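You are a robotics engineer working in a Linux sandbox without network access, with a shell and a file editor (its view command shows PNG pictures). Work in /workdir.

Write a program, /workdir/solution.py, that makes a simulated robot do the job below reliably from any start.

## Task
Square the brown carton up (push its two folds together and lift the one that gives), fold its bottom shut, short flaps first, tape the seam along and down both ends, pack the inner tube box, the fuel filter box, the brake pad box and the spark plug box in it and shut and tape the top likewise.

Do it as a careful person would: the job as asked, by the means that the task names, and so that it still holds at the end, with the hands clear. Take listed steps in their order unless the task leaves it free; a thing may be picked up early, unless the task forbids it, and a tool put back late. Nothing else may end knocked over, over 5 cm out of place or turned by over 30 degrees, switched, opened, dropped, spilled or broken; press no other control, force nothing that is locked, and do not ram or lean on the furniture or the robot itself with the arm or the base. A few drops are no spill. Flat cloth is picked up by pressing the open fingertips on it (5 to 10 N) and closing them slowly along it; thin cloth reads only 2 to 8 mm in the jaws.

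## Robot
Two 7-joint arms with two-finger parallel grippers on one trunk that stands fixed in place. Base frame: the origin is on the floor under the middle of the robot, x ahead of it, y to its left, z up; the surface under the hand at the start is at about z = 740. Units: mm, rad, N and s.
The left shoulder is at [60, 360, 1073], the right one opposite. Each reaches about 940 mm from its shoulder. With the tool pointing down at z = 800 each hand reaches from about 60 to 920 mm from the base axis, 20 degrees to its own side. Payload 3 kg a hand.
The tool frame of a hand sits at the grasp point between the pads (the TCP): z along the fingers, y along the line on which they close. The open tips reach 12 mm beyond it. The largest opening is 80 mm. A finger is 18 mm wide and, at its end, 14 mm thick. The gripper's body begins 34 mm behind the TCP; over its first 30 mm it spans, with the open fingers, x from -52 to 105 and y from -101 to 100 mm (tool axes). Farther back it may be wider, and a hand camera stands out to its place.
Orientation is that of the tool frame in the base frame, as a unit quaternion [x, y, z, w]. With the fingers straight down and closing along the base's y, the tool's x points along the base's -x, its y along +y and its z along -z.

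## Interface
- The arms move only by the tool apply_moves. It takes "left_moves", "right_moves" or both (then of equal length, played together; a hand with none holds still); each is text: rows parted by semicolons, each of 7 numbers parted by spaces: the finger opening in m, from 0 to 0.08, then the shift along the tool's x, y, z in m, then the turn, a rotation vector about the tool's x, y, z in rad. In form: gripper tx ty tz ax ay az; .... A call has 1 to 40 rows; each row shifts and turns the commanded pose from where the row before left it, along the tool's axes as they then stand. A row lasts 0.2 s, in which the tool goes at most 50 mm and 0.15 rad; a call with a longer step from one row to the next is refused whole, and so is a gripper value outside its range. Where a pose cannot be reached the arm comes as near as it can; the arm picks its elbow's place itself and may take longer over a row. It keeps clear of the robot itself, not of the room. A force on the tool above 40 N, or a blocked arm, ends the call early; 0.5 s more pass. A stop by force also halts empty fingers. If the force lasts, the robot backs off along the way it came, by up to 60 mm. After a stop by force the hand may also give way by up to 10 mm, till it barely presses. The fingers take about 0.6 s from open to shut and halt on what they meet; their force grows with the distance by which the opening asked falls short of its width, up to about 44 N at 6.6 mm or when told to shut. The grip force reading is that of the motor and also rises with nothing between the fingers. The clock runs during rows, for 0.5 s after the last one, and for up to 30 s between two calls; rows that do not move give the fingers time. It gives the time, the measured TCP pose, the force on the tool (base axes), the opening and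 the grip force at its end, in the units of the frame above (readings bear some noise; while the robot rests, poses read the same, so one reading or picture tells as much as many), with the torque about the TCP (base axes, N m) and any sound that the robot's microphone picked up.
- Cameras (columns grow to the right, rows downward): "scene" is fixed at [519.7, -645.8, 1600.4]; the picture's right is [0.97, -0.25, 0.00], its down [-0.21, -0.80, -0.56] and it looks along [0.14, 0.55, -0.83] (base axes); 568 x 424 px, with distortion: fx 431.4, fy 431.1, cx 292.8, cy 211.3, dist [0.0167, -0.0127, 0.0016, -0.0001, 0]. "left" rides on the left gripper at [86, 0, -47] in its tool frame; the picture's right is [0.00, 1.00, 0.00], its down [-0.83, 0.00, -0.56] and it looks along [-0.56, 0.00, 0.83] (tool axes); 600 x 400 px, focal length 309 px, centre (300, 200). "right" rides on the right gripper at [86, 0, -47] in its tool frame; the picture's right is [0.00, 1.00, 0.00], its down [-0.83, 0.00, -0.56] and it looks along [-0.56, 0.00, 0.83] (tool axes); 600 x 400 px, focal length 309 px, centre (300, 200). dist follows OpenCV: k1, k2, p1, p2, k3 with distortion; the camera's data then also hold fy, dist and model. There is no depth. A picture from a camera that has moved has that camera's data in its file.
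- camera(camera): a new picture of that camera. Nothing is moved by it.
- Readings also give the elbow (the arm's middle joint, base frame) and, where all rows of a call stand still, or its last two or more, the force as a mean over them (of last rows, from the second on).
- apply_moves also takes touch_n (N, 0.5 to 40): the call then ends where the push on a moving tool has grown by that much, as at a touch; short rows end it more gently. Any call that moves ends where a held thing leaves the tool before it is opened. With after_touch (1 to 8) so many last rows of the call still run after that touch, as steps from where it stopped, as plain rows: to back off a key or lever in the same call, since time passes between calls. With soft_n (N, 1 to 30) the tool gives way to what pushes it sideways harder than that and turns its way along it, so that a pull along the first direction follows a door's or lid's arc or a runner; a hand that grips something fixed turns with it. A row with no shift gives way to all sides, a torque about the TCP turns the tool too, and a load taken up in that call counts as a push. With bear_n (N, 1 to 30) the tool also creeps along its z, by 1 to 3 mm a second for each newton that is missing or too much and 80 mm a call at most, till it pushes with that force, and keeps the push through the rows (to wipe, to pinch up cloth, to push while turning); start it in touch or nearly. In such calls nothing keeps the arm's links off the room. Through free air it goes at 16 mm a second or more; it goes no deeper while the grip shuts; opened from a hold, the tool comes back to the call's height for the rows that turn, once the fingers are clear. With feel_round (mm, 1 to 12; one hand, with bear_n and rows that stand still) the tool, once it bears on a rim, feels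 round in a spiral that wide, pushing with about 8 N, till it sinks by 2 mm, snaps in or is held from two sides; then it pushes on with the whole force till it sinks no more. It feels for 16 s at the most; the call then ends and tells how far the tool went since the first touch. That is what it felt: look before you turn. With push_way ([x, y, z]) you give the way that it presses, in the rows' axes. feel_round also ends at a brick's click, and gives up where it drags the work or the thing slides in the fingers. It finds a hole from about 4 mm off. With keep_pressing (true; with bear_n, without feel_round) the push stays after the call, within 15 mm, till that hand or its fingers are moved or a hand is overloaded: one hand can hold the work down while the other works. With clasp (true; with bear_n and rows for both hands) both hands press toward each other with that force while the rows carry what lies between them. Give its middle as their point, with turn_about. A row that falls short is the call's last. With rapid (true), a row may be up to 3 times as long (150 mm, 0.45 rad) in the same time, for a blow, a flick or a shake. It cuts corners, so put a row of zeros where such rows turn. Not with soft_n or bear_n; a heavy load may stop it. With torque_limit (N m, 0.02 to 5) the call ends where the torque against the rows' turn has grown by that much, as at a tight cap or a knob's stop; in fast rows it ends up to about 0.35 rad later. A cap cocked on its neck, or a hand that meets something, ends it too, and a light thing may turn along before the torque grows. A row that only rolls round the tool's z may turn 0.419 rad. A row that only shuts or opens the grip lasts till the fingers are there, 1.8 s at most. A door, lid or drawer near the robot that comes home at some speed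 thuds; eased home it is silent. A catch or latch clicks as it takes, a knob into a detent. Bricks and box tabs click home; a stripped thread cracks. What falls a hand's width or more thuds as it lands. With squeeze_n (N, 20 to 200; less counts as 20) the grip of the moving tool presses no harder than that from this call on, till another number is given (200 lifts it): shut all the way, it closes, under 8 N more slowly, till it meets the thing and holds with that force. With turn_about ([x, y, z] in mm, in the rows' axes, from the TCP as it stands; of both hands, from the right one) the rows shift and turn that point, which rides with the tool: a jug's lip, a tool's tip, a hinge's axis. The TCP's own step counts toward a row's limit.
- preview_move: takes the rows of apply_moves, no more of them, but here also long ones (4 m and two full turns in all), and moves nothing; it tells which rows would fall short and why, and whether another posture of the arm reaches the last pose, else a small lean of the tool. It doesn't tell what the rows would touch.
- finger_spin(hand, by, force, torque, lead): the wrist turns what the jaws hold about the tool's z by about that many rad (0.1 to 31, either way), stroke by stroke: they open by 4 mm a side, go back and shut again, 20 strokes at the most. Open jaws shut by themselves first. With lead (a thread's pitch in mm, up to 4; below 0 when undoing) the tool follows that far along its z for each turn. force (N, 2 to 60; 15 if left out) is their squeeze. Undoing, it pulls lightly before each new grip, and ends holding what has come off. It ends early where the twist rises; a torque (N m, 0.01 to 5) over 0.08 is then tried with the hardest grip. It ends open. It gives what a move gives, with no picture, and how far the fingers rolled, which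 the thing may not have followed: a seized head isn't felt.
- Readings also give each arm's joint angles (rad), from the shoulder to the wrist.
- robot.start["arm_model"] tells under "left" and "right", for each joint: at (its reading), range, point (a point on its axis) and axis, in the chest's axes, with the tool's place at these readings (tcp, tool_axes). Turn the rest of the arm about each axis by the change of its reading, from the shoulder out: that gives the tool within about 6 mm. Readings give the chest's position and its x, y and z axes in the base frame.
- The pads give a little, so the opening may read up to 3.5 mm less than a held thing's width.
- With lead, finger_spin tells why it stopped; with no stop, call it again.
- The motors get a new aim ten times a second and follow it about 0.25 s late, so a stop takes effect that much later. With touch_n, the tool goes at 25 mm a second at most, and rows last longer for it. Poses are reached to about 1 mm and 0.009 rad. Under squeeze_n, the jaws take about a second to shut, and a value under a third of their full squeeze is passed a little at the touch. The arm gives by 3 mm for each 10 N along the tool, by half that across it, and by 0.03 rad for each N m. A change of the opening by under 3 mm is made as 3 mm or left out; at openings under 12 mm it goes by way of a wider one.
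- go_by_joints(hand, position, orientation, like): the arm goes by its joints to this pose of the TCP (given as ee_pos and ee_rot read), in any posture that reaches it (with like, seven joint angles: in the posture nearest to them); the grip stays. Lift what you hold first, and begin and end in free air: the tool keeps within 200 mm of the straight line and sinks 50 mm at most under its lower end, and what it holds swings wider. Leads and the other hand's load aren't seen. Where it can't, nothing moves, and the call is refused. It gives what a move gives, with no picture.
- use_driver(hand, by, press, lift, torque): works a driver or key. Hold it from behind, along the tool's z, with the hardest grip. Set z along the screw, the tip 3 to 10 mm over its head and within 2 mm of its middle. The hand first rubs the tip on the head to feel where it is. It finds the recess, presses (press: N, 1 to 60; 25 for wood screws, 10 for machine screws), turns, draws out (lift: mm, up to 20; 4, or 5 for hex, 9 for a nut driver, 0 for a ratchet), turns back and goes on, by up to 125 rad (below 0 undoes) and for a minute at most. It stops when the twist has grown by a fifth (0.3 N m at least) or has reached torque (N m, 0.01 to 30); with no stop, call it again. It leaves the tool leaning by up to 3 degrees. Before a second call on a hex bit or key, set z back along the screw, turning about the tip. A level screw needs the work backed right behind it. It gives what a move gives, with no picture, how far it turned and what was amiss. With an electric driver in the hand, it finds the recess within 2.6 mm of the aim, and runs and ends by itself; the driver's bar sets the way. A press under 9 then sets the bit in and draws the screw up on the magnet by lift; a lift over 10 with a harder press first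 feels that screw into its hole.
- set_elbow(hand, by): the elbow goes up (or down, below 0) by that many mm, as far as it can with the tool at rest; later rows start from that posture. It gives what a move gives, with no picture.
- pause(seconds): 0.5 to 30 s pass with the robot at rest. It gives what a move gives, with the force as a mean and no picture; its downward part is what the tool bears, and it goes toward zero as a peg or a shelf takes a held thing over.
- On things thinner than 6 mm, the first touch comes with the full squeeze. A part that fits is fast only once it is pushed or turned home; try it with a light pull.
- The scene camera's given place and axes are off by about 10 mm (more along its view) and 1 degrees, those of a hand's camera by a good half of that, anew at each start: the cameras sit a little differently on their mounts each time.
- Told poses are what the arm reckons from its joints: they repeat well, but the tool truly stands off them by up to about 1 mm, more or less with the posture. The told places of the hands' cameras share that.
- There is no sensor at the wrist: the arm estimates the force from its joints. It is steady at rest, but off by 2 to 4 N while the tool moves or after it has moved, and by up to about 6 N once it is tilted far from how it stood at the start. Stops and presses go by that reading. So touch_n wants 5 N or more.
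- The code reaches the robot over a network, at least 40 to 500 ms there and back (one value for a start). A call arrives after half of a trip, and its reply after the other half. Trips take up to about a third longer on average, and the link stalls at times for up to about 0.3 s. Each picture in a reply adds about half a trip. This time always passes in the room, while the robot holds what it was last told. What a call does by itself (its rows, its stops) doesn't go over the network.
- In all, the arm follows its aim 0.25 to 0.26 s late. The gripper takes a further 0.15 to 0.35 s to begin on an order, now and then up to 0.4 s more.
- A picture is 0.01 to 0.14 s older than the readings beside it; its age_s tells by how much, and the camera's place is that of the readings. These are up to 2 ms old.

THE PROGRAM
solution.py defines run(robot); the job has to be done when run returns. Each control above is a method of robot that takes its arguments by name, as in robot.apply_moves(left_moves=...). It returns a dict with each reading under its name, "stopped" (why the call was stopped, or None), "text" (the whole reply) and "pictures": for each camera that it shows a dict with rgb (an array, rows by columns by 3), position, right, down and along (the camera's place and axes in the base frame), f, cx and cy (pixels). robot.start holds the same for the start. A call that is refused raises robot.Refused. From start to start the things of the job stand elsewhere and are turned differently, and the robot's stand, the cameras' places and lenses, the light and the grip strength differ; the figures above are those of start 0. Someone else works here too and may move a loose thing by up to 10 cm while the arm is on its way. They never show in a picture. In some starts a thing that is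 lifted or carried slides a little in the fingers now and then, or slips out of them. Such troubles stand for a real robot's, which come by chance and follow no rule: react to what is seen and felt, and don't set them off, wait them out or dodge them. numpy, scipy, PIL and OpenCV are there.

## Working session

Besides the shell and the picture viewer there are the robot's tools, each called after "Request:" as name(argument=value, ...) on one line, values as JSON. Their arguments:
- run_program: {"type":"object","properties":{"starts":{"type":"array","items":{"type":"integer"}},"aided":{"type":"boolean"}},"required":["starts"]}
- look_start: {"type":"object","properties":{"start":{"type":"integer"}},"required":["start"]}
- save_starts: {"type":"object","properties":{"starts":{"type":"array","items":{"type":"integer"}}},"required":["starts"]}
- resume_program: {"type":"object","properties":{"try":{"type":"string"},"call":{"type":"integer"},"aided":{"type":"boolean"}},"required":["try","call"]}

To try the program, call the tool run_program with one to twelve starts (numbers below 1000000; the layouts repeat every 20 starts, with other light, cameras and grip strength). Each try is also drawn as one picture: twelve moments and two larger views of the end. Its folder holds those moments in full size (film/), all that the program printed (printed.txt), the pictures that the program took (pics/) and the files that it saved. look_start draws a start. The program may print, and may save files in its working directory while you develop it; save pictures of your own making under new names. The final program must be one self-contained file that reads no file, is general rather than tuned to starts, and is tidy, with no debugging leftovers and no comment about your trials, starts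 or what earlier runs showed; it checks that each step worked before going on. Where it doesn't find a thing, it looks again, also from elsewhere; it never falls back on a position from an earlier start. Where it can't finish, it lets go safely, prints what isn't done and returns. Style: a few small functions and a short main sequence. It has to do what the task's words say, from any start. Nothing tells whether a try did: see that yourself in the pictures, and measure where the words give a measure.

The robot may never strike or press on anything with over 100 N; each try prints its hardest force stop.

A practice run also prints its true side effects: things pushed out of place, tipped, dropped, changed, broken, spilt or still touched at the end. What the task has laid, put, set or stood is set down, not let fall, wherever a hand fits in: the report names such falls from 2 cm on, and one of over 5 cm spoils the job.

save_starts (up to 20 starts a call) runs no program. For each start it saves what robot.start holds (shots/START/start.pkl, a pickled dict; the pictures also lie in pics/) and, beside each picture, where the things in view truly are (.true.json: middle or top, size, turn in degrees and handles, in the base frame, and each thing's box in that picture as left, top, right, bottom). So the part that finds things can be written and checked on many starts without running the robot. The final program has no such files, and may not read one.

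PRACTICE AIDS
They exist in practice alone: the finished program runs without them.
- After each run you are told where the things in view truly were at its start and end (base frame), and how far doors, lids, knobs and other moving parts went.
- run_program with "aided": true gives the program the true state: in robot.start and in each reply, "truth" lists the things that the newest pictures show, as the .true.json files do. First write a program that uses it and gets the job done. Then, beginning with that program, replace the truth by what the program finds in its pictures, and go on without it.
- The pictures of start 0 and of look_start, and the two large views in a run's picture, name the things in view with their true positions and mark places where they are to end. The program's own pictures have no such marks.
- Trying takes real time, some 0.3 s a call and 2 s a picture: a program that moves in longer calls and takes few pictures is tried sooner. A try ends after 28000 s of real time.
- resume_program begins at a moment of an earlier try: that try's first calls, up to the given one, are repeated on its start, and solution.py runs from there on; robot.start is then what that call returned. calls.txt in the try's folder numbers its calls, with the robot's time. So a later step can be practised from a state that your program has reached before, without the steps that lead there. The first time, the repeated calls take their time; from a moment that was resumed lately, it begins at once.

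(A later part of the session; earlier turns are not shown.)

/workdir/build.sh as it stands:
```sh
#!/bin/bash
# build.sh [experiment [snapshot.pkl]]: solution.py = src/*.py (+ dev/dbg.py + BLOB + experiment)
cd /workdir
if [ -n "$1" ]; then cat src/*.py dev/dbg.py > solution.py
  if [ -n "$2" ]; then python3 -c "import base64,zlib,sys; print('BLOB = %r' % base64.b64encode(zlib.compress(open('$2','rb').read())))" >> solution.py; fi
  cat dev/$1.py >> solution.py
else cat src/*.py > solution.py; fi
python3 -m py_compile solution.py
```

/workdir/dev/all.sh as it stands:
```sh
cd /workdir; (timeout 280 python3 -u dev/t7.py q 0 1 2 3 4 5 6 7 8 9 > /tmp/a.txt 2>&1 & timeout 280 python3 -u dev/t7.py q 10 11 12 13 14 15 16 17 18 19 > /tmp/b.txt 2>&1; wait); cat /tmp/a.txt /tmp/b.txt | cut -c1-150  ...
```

```bash
cd /workdir; sed -i "13s/h + '_gripper_width':/h + '_grasp_force': 22.0, h + '_gripper_width':/" dev/fake.py; ./build.sh; bash dev/all.sh
```

```text
L 0;shove spark [47 82];spot [ 550 -201] 3s;
L 1;spot [ 550 -201] 1s;
L 2;shove tape [ 0 -50];spot [ 550 -201] 3s;
L 3;shove tape [ 9 -33];shove inner [20 0];shove fuel [62 16];shove brake [56 56];spot [ 550 -201] 11s;drag [-15. 0. 0.];
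L 4;shove spark [-25 43];shove brake [20 0];spot [ 550 -201] 4s;
L 5;shove tape [-25 -43];spot [ 550 -201] 3s;drag [ 15. -15. 0.];SWING right call 245 clear 43 sink 23;
L 6;shove brake [12 48];spot [ 590 -163] 3s;
L 7;spot [ 550 -201] 1s;
L 8;spot [ 550 -201] 1s;drag [-15. 15. 0.];
L 9;shove spark [82 47];shove inner [106 28];spot [ 550 -201] 5s;drag [-30. 0. 0.];
L 10;shove inner [ 91 -24];spot [ 550 -201] 4s;
L 11;shove tape [ 9 -33];shove brake [-9 33];shove inner [56 56];shove spark [ 70 121];spot [ 550 -201] 12s;drag [-15. 15. 0.];!! pack_box brake pad box t=546 ease (0.03, 'l201') near (25, 'hand', 'fore', 204) room (25, 'l195') hops 1;
L 12;spot [ 550 -201] 1s;
L 13;shove tape [ 17 -30];spot [ 550 -201] 6s;drag [ 0. 15. 0.];!! square_up t= 69 ease (0.5, 'l11') near (135, 'fore', 'fore', 10) room (3, 'l12') hops 0;
L 14;shove inner [56 32];shove fuel [ 9 33];carry spark [770 100 -35];spot [ 580 -173] 12s;
L 15;spot [ 530 -218] 2s;drag [15. 0. 0.];!! pack_box brake pad box t=475 ease (0.01, 'l178') near (35, 'hand', 'fore', 181) room (25, 'l172') hops 1;
L 16;shove inner [14 14];shove spark [-10 17];carry spark [451 -77 -86];shove spark [-20 77];spot [ 550 -201] 12s;
L 17;spot [ 550 -201] 1s;drag [-15. 0. 0.];!! pack_box brake pad box t=478 ease (0.03, 'l173') near (68, 'hand', 'fore', 179) room (25, 'l173') hops 1;
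L 18;shove inner [ 0 95];shove spark [149 40];shove inner [10 17];spot [ 550 -201] 9s;drag [-30. 15. -0.];
L 19;spot [ 550 -201] 1s;
```

```bash
cd /workdir; sed -n 130,215p src/e_table.py; sed -n 130,230p src/d_vision.py; cat src/b_things.py
```

```text
        """The hands look at the carton from beside it. Tells whether it is as it should be; else it is found in
        one of the other states, which are given as the arguments of `become`."""
        carton = self.carton
        expected = carton.shape, carton.frame, *carton.state[3:]
        for offset in OFFSETS:
            views, fits = self.look_from({h: shift(*offset) @ station(self.stand('bottom'), h) for h in hands}, 290), []
            for state in (expected, *others):
                carton.become(*state)
                if self.track(carton, views):
                    fits.append((agreement(carton, views) + 0.1 * (state is expected), state is expected, carton.shape, carton.state))
                    if fits[-1][0] > 0.95:
                        break
            if fits:
                _, well, carton.shape, carton.state = max(fits, key=lambda entry: entry[0])
                for box in self.packed:
                    box.become(box.shape, carton.frame @ inv(expected[1]) @ box.frame)
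                return well
        raise Failure('cannot make the carton out')


# ---------------------------------------------------------------- planning

def swept(steps, jaw):
    """The points that the hands pass through in some steps."""
    hand = hand_points(jaw)
    return np.vstack([apply(T, hand) for poses in steps for T in poses.values()])


def thinned(points, spacing=8):
    return points[np.unique(np.round(points / spacing), axis=0, return_index=True)[1]]


def work_points():
    """The space that the carton, the hands and the gun take up around the work spot, in its frame."""
    lying, bottom, taped, top = (turn(Z, yaw) for yaw in (0, WORK_YAW['bottom'], WORK_YAW['taped'], WORK_YAW['top']))
    steps = [flip_poses(flip, *ends, angle, 0, squeeze) for flip, *ends in (('stand', lying, bottom), ('tip', taped, lying), ('right', lying, top))
             for angle, squeeze in ((0, -30), (0, 4), (45, 4), (90, 4), (90, -25))]
    steps.append({'left': shift(y=70) @ flip_poses('stand', lying, bottom, 0, 0, -30)['left']})
    carton, gun = solid((-109, 109), (-79, 79), (0, 260)), solid((109, 232), (-30, 30), (100, 260))
    points = thinned(np.vstack([swept(steps, 44), solid((-135, 135), (-79, 79), (0, 260)), apply(top, carton), apply(top, gun)]))
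    return points[(points[:, 2] < 85) | (points[:, 0] > 120)]


def plan_spots(table):
    """Work spots that both arms reach for all steps: the best one, and then ever farther to the right."""
    room, points, options = table.room(table.carton, *table.loose), work_points(), []
    for x in range(490, 621, 10):
        for stretch in range(715, 776, 10):
            spot = place(x, 360 - np.sqrt(stretch ** 2 - (x - 60) ** 2), 0)
            strain = abs(stretch - 745) / 10 + abs(x - 550) / 20 + table.overhang(apply(spot, [(-105, 0, 0)])) / 2
            options.append((min(room(apply(spot, points)), 12) - strain, spot))
    spots = []
    for _, spot in sorted(options, key=lambda option: -option[0]):
        if not spots or spot[1, 3] < spots[-1][1, 3] - 12:
            spots.append(spot)
    return spots[:3]


def opening_points(edge, spot):
    """The space that the hands and the carton take up while it is opened from this place."""
    stages = opening_stages(edge, spot)[::2]
    hands = swept([fold_poses(edge, 0, 0, press=-7)] + [fold_poses(*stage) for stage in stages], 40)
    walls = [apply(T @ turn(X, angle), solid((-131, 131), (0, length), (0, 0)))
             for T, left, right, _, _ in [(edge, 0, 0, 0, 0)] + stages for angle, length in ((left, LONG), (-right, -SHORT))]
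    points = np.vstack([hands] + walls)
    return points[points[:, 2] < TABLE + 85]


def plan_edge(table):
    """The place for the flat carton that leaves room to open it and takes the least dragging."""
    room, edge, options = table.room(table.carton), table.carton.frame, []
    card = solid((-131, 131), (-SHORT, LONG), (8, 8))
    least = min(room(apply(edge, card)), 8) - 2
    yaw = table.carton.state[2]
    moves = [(x, y, a) for x in range(-120, 61, 15) for y in range(-90, 91, 15) for a in (0, -yaw / 2, -yaw, -10, 10)]
    for x, y, a in sorted(moves, key=lambda m: np.linalg.norm(np.multiply(m, (1, 1, 3)))):
        there = shift(x, y) @ edge @ turn(Z, a)
        stretch = np.linalg.norm(apply(there, (0, LONG, 0))[:2] - (60, 360))
        if stretch < 765 and table.overhang(apply(there, [(-70, -SHORT, 0), (-70, LONG, 0)])) < 25 \
                and min(room(apply(between(edge, there, s), card)) for s in (0.3, 0.6, 1)) > least:
            options.append((room(opening_points(there, table.spot)) - len(options) / 40, there))
            if options[-1][0] > 7 or len(options) > 150:
                break
    if not options:
        raise Trouble('there is no room for the carton')
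    return max(options, key=lambda option: option[0])[1]
        parts, score = thing.parts(state), np.zeros(len(shifts))
        for view in views:
            weights, normals = view.outline(parts, 12)
            if len(weights):
                pixels = view.project(weights @ np.vstack(parts) + shifts[:, None])
                for depth in (2, 5, 9):
                    drop = view.read(view.body(thing), pixels - depth * normals) - view.read(view.body(thing), pixels + depth * normals)
                    own = view.read(view.masks[thing.colour], pixels - depth * normals)
                    score += np.nan_to_num(drop + 0.3 * own).sum(1)
        state[:2] += shifts[np.argmax(score), :2]
        ranked.append((score.max(), state))
    return [state for _, state in sorted(ranked, key=lambda entry: -entry[0])]


def search(thing, views, span, yaws):
    """Looks for a thing around its state and tells how well the best fit agrees with the views."""
    fits = []
    for state in rough_states(thing, views, span, yaws)[:2]:
        thing.state = state
        refine([thing], views)
        fits.append((agreement(thing, views), thing.state))
    fit, thing.state = max(fits, key=lambda entry: entry[0])
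    return fit


CELL = 5
GRID = np.stack(np.meshgrid(np.arange(150, 1150, CELL), np.arange(-1000, 550, CELL), [TABLE], indexing='ij'), -1)[:, :, 0]


def top_view(views, colour, height=0):
    """For each cell of the table: in how many views a colour shows at that height, and how many views show the cell."""
    values = np.array([view.read(view.masks[colour], view.project(GRID + height * Z)) for view in views])
    return np.nansum(values, 0), np.isfinite(values).sum(0)


def share(views, colour, height, size):
    """The share of a colour in the square of that size around each cell."""
    count, seen = top_view(views, colour, height)
    return cv2.blur(count / np.maximum(seen, 1), (int(size / CELL),) * 2)


def footprint(parts):
    cells = np.zeros(GRID.shape[:2], np.uint8)
    for part in parts:
        corners = np.round((part[:, 1::-1] - GRID[0, 0, 1::-1]) / CELL * 4).astype(np.int32)
        cv2.fillConvexPoly(cells, cv2.convexHull(corners), 1, shift=2)
    return cells > 0


def grown(cells, mm):
    return cv2.distanceTransform((~cells).astype(np.uint8), cv2.DIST_L2, 5) * CELL <= mm


def table_top(views):
    """The cells that are seen bare, and the table: the convex area around the large patches of them."""
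    bare = cv2.morphologyEx((top_view(views, 'bare')[0] > 0.7).astype(np.uint8), cv2.MORPH_OPEN, np.ones((3, 3)))
    _, patches, stats, _ = cv2.connectedComponentsWithStats(bare)
    bare = (patches > 0) & (stats[patches, cv2.CC_STAT_AREA] > 600)
    if not bare.any():
        raise Trouble('the table is not in view')
    return bare, footprint([GRID[bare]])


def find(thing, views, area):
    """Looks for a thing all over an area, beginning where its colours are thickest."""
    top = thing.shape()[0][:, 2].max()
    if thing.colour == 'brown':
        score, middle, yaws = share(views, 'brown', top, 280), (0, 30), range(-42, 43, 7)
    elif thing.colour == 'orange':
        score, middle, yaws = share(views, 'orange', top, 110) * (share(views, 'blue', 40, 200) > 0.02), (0, 0), range(-180, 180, 8)
    else:
        score, middle, yaws = share(views, thing.colour, top, 60), (0, 0), range(-90, 90, 12)
    score, best = score * area, (0.0, thing.state)
    for _ in range(3):
        if best[0] < 0.7 and score.max() > 0.01:
            spot = GRID.reshape(-1, 3)[np.argmax(score)]
            score[np.linalg.norm(GRID - spot, axis=2) < 80] = 0
            thing.state = np.r_[spot[:2] - middle, 0]
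            best = max(best, (search(thing, views, 45, yaws), thing.state), key=lambda entry: entry[0])
    fit, thing.state = best
    return fit


def find_any_side(thing, views, area, shapes):
    fits = []
    for thing.shape in shapes:
        fits.append((find(thing, views, area), thing.shape, thing.state))
    fit, thing.shape, thing.state = max(fits, key=lambda entry: entry[0])
    return fit


def find_askew(box, views, fit):
    """If a box agrees with the views clearly better when it is tilted or raised, it is given that shape."""
    best, first = (fit + 0.1, box.shape, box.state), box.state
    box.shape = askew_shape(box.sides[0]()[0])
    for angles in block((-25, 0, 25), range(0, 180, 30), [35]):
        box.state = np.r_[first, angles]
        found = search(box, views, 30, range(-90, 90, 15))
        best = max(best, (found, lambda parts=box.shape(*box.state[3:]): parts, box.state[:3]), key=lambda entry: entry[0])
    _, box.shape, box.state = best
    return agreement(box, views)


# ---------------------------------------------------------------- the things
# A shape is a list of convex parts, each given by its corners. Its frame lies on the table.

LONG, SHORT, FLAP, CARD = 210.0, 150.0, 75.0, 3.5
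FLOOR = 2 * CARD
HINGE = {'bottom': 187.0, 'top': 112.5}     # the height of the long flaps' hinges with that side up
BOXES = {'inner tube box': ('blue', (105, 50, 44)), 'fuel filter box': ('green', (75, 42, 40)),
         'brake pad box': ('red', (80, 52, 22)), 'spark plug box': ('yellow', (88, 28, 26))}


def block(xs, ys, zs):
    return np.array([(x, y, z) for x in xs for y in ys for z in zs], float)


def drum(x, y, radius, zs):
    return np.array([(x + radius * cos(a), y + radius * sin(a), z) for a in range(0, 360, 15) for z in zs])


def box_shape(length, width, height, base=0):
    return lambda: [block((-length / 2, length / 2), (-width / 2, width / 2), (base, base + height))]


def box_sides(length, width, height):
    return box_shape(length, width, height), box_shape(length, height, width), box_shape(width, height, length)


def askew_shape(corners):
    """A box that rests on something else: pitched, rolled and with its middle at the height z."""
    return lambda pitch, roll, z: [apply(shift(z=z) @ turn(Y, pitch) @ turn(X, roll), corners - corners.mean(0))]


def gun_shape(roll=0, spin=0, height=29):
    """The tape gun, with its frame under the roll's middle and x towards the roller. Unturned, it lies on its good side."""
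    plate = np.array([(x, y, z) for x, y in ((-70, -39), (-71, 19), (27, 20), (105, -52), (99, -61)) for z in (-29, -27)])
    parts = [drum(0, 0, 54, (-24.5, 24)), block((-189, -59.5), (-37.5, -15.5), (-13, 12)), drum(104.5, -59.2, 12, (-26.5, 25)), plate]
    parts = [apply(shift(z=height) @ turn(X, roll) @ turn(Z, spin), part) for part in parts]
    return lambda: parts


def gun_sides():
    """The gun on its good side, turned over, and standing on either edge."""
    return gun_shape(), gun_shape(180, 0, 27), gun_shape(-90, -21.2, 54), gun_shape(90, 6.5, 59)


def flat_shape():
    """The flat carton, with its frame on the crease that rests on the table and y towards the left fold."""
    return [block((-131, 131), (0, 207), (0, CARD)), block((-131, 131), (-148, 60), (9, 12.7)), block((-128.5, 128.5), (60, 207), (5, 9))]


def shut_shape(side, skew, *flaps):
    """The carton with its bottom or its top up and shut, and x along its long side. Its corners are out of square by the skew."""
    walls = block((-LONG / 2 - CARD, LONG / 2 + CARD), (-SHORT / 2 - CARD, SHORT / 2 + CARD), (0, HINGE[side] + 1))
    return lambda: [part @ np.array([[1, 0, 0], [sin(skew), cos(skew), 0], [0, 0, 1]]) for part in (walls, *flaps)]


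def open_shape(side):
    """The same with the upper flaps (both short ones, the left and the right one) folded inward by their angles."""
    def shape(skew, short, left, right):
        flaps = []
        for s, angle in ((1, left), (-1, right)):
            flaps.append(apply(shift(s * LONG / 2, 0, HINGE[side] - CARD) @ turn(Y, -s * short), block((0, s * CARD), (-71, 71), (0, FLAP))))
            flaps.append(apply(shift(0, s * SHORT / 2, HINGE[side]) @ turn(X, s * angle), block((-103, 103), (0, s * CARD), (0, FLAP))))
        return shut_shape(side, skew, *flaps)()
    return shape


def lying_shape(far):
    """The carton on a short wall, leaning to the left by the skew. It reaches `far` beyond its walls' middle."""
    def shape(skew):
        corners = block((-130, far), (-SHORT / 2 - CARD, SHORT / 2 + CARD), (0, LONG + 2 * CARD))
        return [corners @ np.array([[1, 0, 0], [0, 1, 0], [0, sin(skew), cos(skew)]])]
    return shape


def solid(xs, ys, zs, spacing=12):
    """Points all through a block."""
    return block(*(np.linspace(a, b, int(abs(b - a) / spacing) + 2) for a, b in (xs, ys, zs)))


def hand_points(jaw):
    """Points all through a hand, in its tool frame: body, camera, bracket, wrist and fingers."""
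    parts = [((-20, 20), (-102, 102), (-105, -34)), ((20, 106), (-12, 12), (-82, -50)), ((-52, -20), (-17, 17), (-82, -46)),
             ((-45, 45), (-45, 45), (-260, -105), 20)]
    for s in (1, -1):
        parts += [((-9, 9), (s * jaw / 2, s * (jaw / 2 + 14)), (-10, 12), 7), ((-10, 10), (s * jaw / 2, s * (jaw / 2 + 25)), (-34, -12), 7)]
    return np.vstack([solid(*part) for part in parts])


class Thing:
    """A thing on the table, with a shape for each side that it may lie on. Its state is x, y, yaw and the
    angles that its shape takes."""

    def __init__(self, name, colour, *sides):
        self.name, self.colour, self.sides, self.shape, self.state = name, colour, sides, sides[0], np.zeros(3)
        self.ground = 'bare'        # the colour that it is seen against

    @property
    def size(self):
        return np.ptp(self.shape()[0], axis=0)

    @property
    def frame(self):
        return place(*self.state[:3])

    def become(self, shape, frame, *angles):
        self.shape, self.state = shape, np.r_[frame[:2, 3], np.degrees(np.arctan2(frame[1, 0], frame[0, 0])), angles]

    def parts(self, state=None):
        state = self.state if state is None else state
        T = place(*state[:3])
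        return [apply(T, part) for part in self.shape(*state[3:])]


def place(x, y, yaw):
    return pose((x, y, TABLE)) @ turn(Z, yaw)
```

```bash
cd /workdir && ls && wc -l src/*.py solution.py
```

```text
__pycache__
build.sh
dev
last.sh
mont.py
old
pics
runs
shots
solution.py
src
start0
v
   344 src/a_core.py
   117 src/b_things.py
   176 src/c_poses.py
   230 src/d_vision.py
   215 src/e_table.py
   158 src/f_carton.py
   135 src/g_take.py
   145 src/h_tape.py
    95 src/i_pack.py
    74 src/j_main.py
  1689 solution.py
  3378 total
```

```bash
cd /workdir && cat build.sh && cat dev/full.py && ./build.sh full && cat src/h_tape.py
```

```text
#!/bin/bash
# build.sh [experiment [snapshot.pkl]]: solution.py = src/*.py (+ dev/dbg.py + BLOB + experiment)
cd /workdir
if [ -n "$1" ]; then cat src/*.py dev/dbg.py > solution.py
  if [ -n "$2" ]; then python3 -c "import base64,zlib,sys; print('BLOB = %r' % base64.b64encode(zlib.compress(open('$2','rb').read())))" >> solution.py; fi
  cat dev/$1.py >> solution.py
else cat src/*.py > solution.py; fi
python3 -m py_compile solution.py
_run = run
_put = bring_gun_home
def bring_gun_home(rig, table, last):
    _put(rig, table, last)
    if PEEK:
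        try: peek_ends(rig, table)
        except Exception as e: print('peek', e)
PEEK = True
def run(robot):
    try: _run(robot)
    except Exception: print('Error', traceback.format_exc()[-600:])
    T = truth(robot.camera(camera='scene')); print('end t=%.0f' % robot.pause(seconds=0.5)['time'], angles(T)); digest()


# ---------------------------------------------------------------- taping

def near_home(rig, table, way):
    """A place at the gun's home or near it at which the right hand can follow a way."""
    spots = [table.home @ turn(Z, yaw) @ shift(x) for yaw in (0, -30) for x in (0, -60, -120, -180)]
    return max(spots, key=lambda spot: min(0.15, reach(rig, 'right', *(spot @ T for T in way))))


def turn_gun_over(rig, table):
    """The gun is lifted by its handle's end, so that it hangs, and is laid down near its home the other way over."""
    gun = table.gun
    ways = [[hang_pose(-1, camera, *point) for point in GUN_UP] for camera in (X, -X)]
    way = grasp(rig, table, 'right', gun, ways, HANDLE, 20)
    if way:
        down = [hang_pose(1, -X if way is ways[0] else X, *point) for point in GUN_DOWN]
        spot = near_home(rig, table, down)
        rig.go(20, right=[gun.frame @ T for T in way[1:]])
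        rig.travel('right', [spot @ T for T in down], 0)
        rig.go(15, 0.08, right=[spot @ T for T in down[1:]])
        leave_gun(rig, table, spot)


def lay_gun_flat(rig, table):
    """The gun stands on its edge. It is carried by its roll to a place near its home and is tipped over there."""
    way = [shift(0, 70, z) @ roll_grip(tilt) for z, tilt in GUN_OVER]
    over = [near_home(rig, table, way)] @ np.array(way)
    if grasp(rig, table, 'right', table.gun, [[roll_grip(0)]], 50, 200):
        rig.travel('right', list(over), 330)
        rig.go(12, 0.08, right=over[1:-1])
        rig.grip(right=80)
        rig.go(12, right=over[-1])
        table.seek(table.gun, *HANDS)


def leave_gun(rig, table, spot):
    rig.grip(right=60)
    rig.move(right=shift(z=100) @ rig.aim['right'])
    table.gun.become(table.gun.sides[0], spot)
    table.check(table.gun, 'right')


def take_gun(rig, table):
    gun = table.gun
    for _ in range(6):
        if gun.shape in gun.sides[2:]:
            lay_gun_flat(rig, table)
        elif gun.shape is gun.sides[1]:
            turn_gun_over(rig, table)
        elif grasp(rig, table, 'right', gun, [[GUN_GRIP]], HANDLE, 200):
            return rig.go(15, right=shift(z=80) @ rig.aim['right'])
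    raise Trouble('cannot pick the tape gun up')


def put_gun_down(rig, table):
    grip = table.home @ GUN_GRIP
    rig.travel('right', [shift(z=90) @ grip, grip], 300)
    rig.go(right=shift(z=40) @ grip)
    rig.move(6, options={'touch_n': 10}, right=shift(z=1) @ grip)
    leave_gun(rig, table, table.home)


def bring_gun_home(rig, table, last):
    """The gun is laid back where it was taken from or, the last time, where it lay at first if there is room. If it has
    left the fingers, it is first found and picked up."""
    room, body = table.room(table.gun), apply(table.origin, np.vstack(gun_shape()()))
    if last and room(body) > 12 and plan_take(rig, 'right', room, table.origin, [[GUN_GRIP]], HANDLE, 12):
        table.home = table.origin
    gun, carried, lost = table.gun, rig.holds('right'), not rig.holds('right')
    for _ in range(8):
        try:
            if lost:
                rig.let_go()
                rig.jaw['right'] = 60
                table.seek(gun, *HANDS)
            if not carried:
                mm, rad = gap(gun.frame, table.home)
                if gun.shape is gun.sides[0] and mm < 25 and rad < 0.2:
                    return
                take_gun(rig, table)
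            carried = True
            put_gun_down(rig, table)
            carried = lost = False
        except Trouble as why:
            print('The tape gun: %s.' % why)
            carried = carried and rig.holds('right')
            lost = not carried
    raise Failure('cannot put the tape gun back')


def roll(rig, rim, *way, step=8):
    """The roller runs along a way. Tells whether tape was heard coming off the roll."""
    rig.go(50, right=roller_path(rim, way, step))
    if abs(rig.width('right') - HANDLE) > 5:
        raise Trouble('the gun has turned in the fingers')
    return rig.heard('rip')


def lay_tape(rig, rim, *way, step=8):
    if not roll(rig, rim, *way, step=step) or rig.heard('snap'):
        raise Trouble('the tape has not been laid in one piece')


def press_on_end(rig, rim, away, first, last):
    """The roller comes from `away` and runs on an end wall, ever nearer until the tape takes. Gives its last x."""
    for nearer in -np.sign(away[0]) * np.array([0, 6, 12]):
        end = (last[0] + nearer, *last[1:])
        if roll(rig, rim, away, (first[0] + nearer, *first[1:]), end):
            return end[0]
        roll(rig, rim, end, (away[0], last[1], *away[2:]), away)
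    raise Trouble('the tape does not take on an end of the carton')


def tape_far_end(rig, rim, wind, top):
    """Up the far end and over its corner. The roller is aimed ever deeper, since the gun yields in the fingers."""
    x = press_on_end(rig, rim, (135, -LEG, 6), (111 - wind, -LEG, 6), (106 - wind, -32, 6)) - 9
    roll(rig, rim, (x + 9, -32, 6), (x, -3, 12))
    lay_tape(rig, rim, (x, -3, 12), (x + 4, 24, 6), (x, 25, 0), (x, top, 0), (50, top, 0), step=3.5)


def tape_near_end(rig, rim, wind, top):
    """Along the seam and down the near end, where the gun is tilted so that its blade cuts."""
    leant, away = (-90, top, 54, -wind / 2), (-130, -10, 54, wind / 2)
    lay_tape(rig, rim, (50, top, 0), (10, top, 0), leant)
    roll(rig, rim, leant, (-112, 9, 54, -wind / 2), (-130, 0, 54), away)
    x = press_on_end(rig, rim, away, (-115, -10, 54, wind), (-114, -32, 54, 1.3 * wind))
    if rig.heard('snap'):
        raise Trouble('the tape has torn at the near corner')
    roll(rig, rim, (x, -32, 54, 1.3 * wind), (x + 1, -LEG, 54, 1.6 * wind))
    roll(rig, rim, (x + 1, -LEG, 54, 1.6 * wind), (x + 1, -LEG, 38, wind))
    roll(rig, rim, (x + 1, -LEG, 38, wind), (-130, 5 - LEG, 42), (-130, 25, 50), (-70, 80, 10))


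def tape_seam(rig, table, side):
    """The gun runs up the far end, along the seam and down the near end. The left hand holds the flaps shut,
    first ahead of it and then beside it. The weaker the grip, the more the gun yields and the lower it hangs."""
    rim = rim_of(table, side)
    ways = [roller_pose(rim, *point) for point in ((135, -LEG, 6), (100, 24, 0), (0, 9, 0), (-130, 0, 54), (-112, -LEG, 54, 4), (-125, -LEG, 38))]
    rig.travel('right', ways, HINGE[side] + 200, [side_hold(rim, 0)])
    wind, top = (np.interp(rig.now['right_grasp_force'], (21, 26, 40), values) for values in ((3.9, 2.3, 0.5), (8.5, 8, 6.5)))
    tape_far_end(rig, rim, wind, top)
    rig.go(left=step_aside(rim))
    rig.go(5, left=side_hold(rim, -8))
    tape_near_end(rig, rim, wind, top)
```

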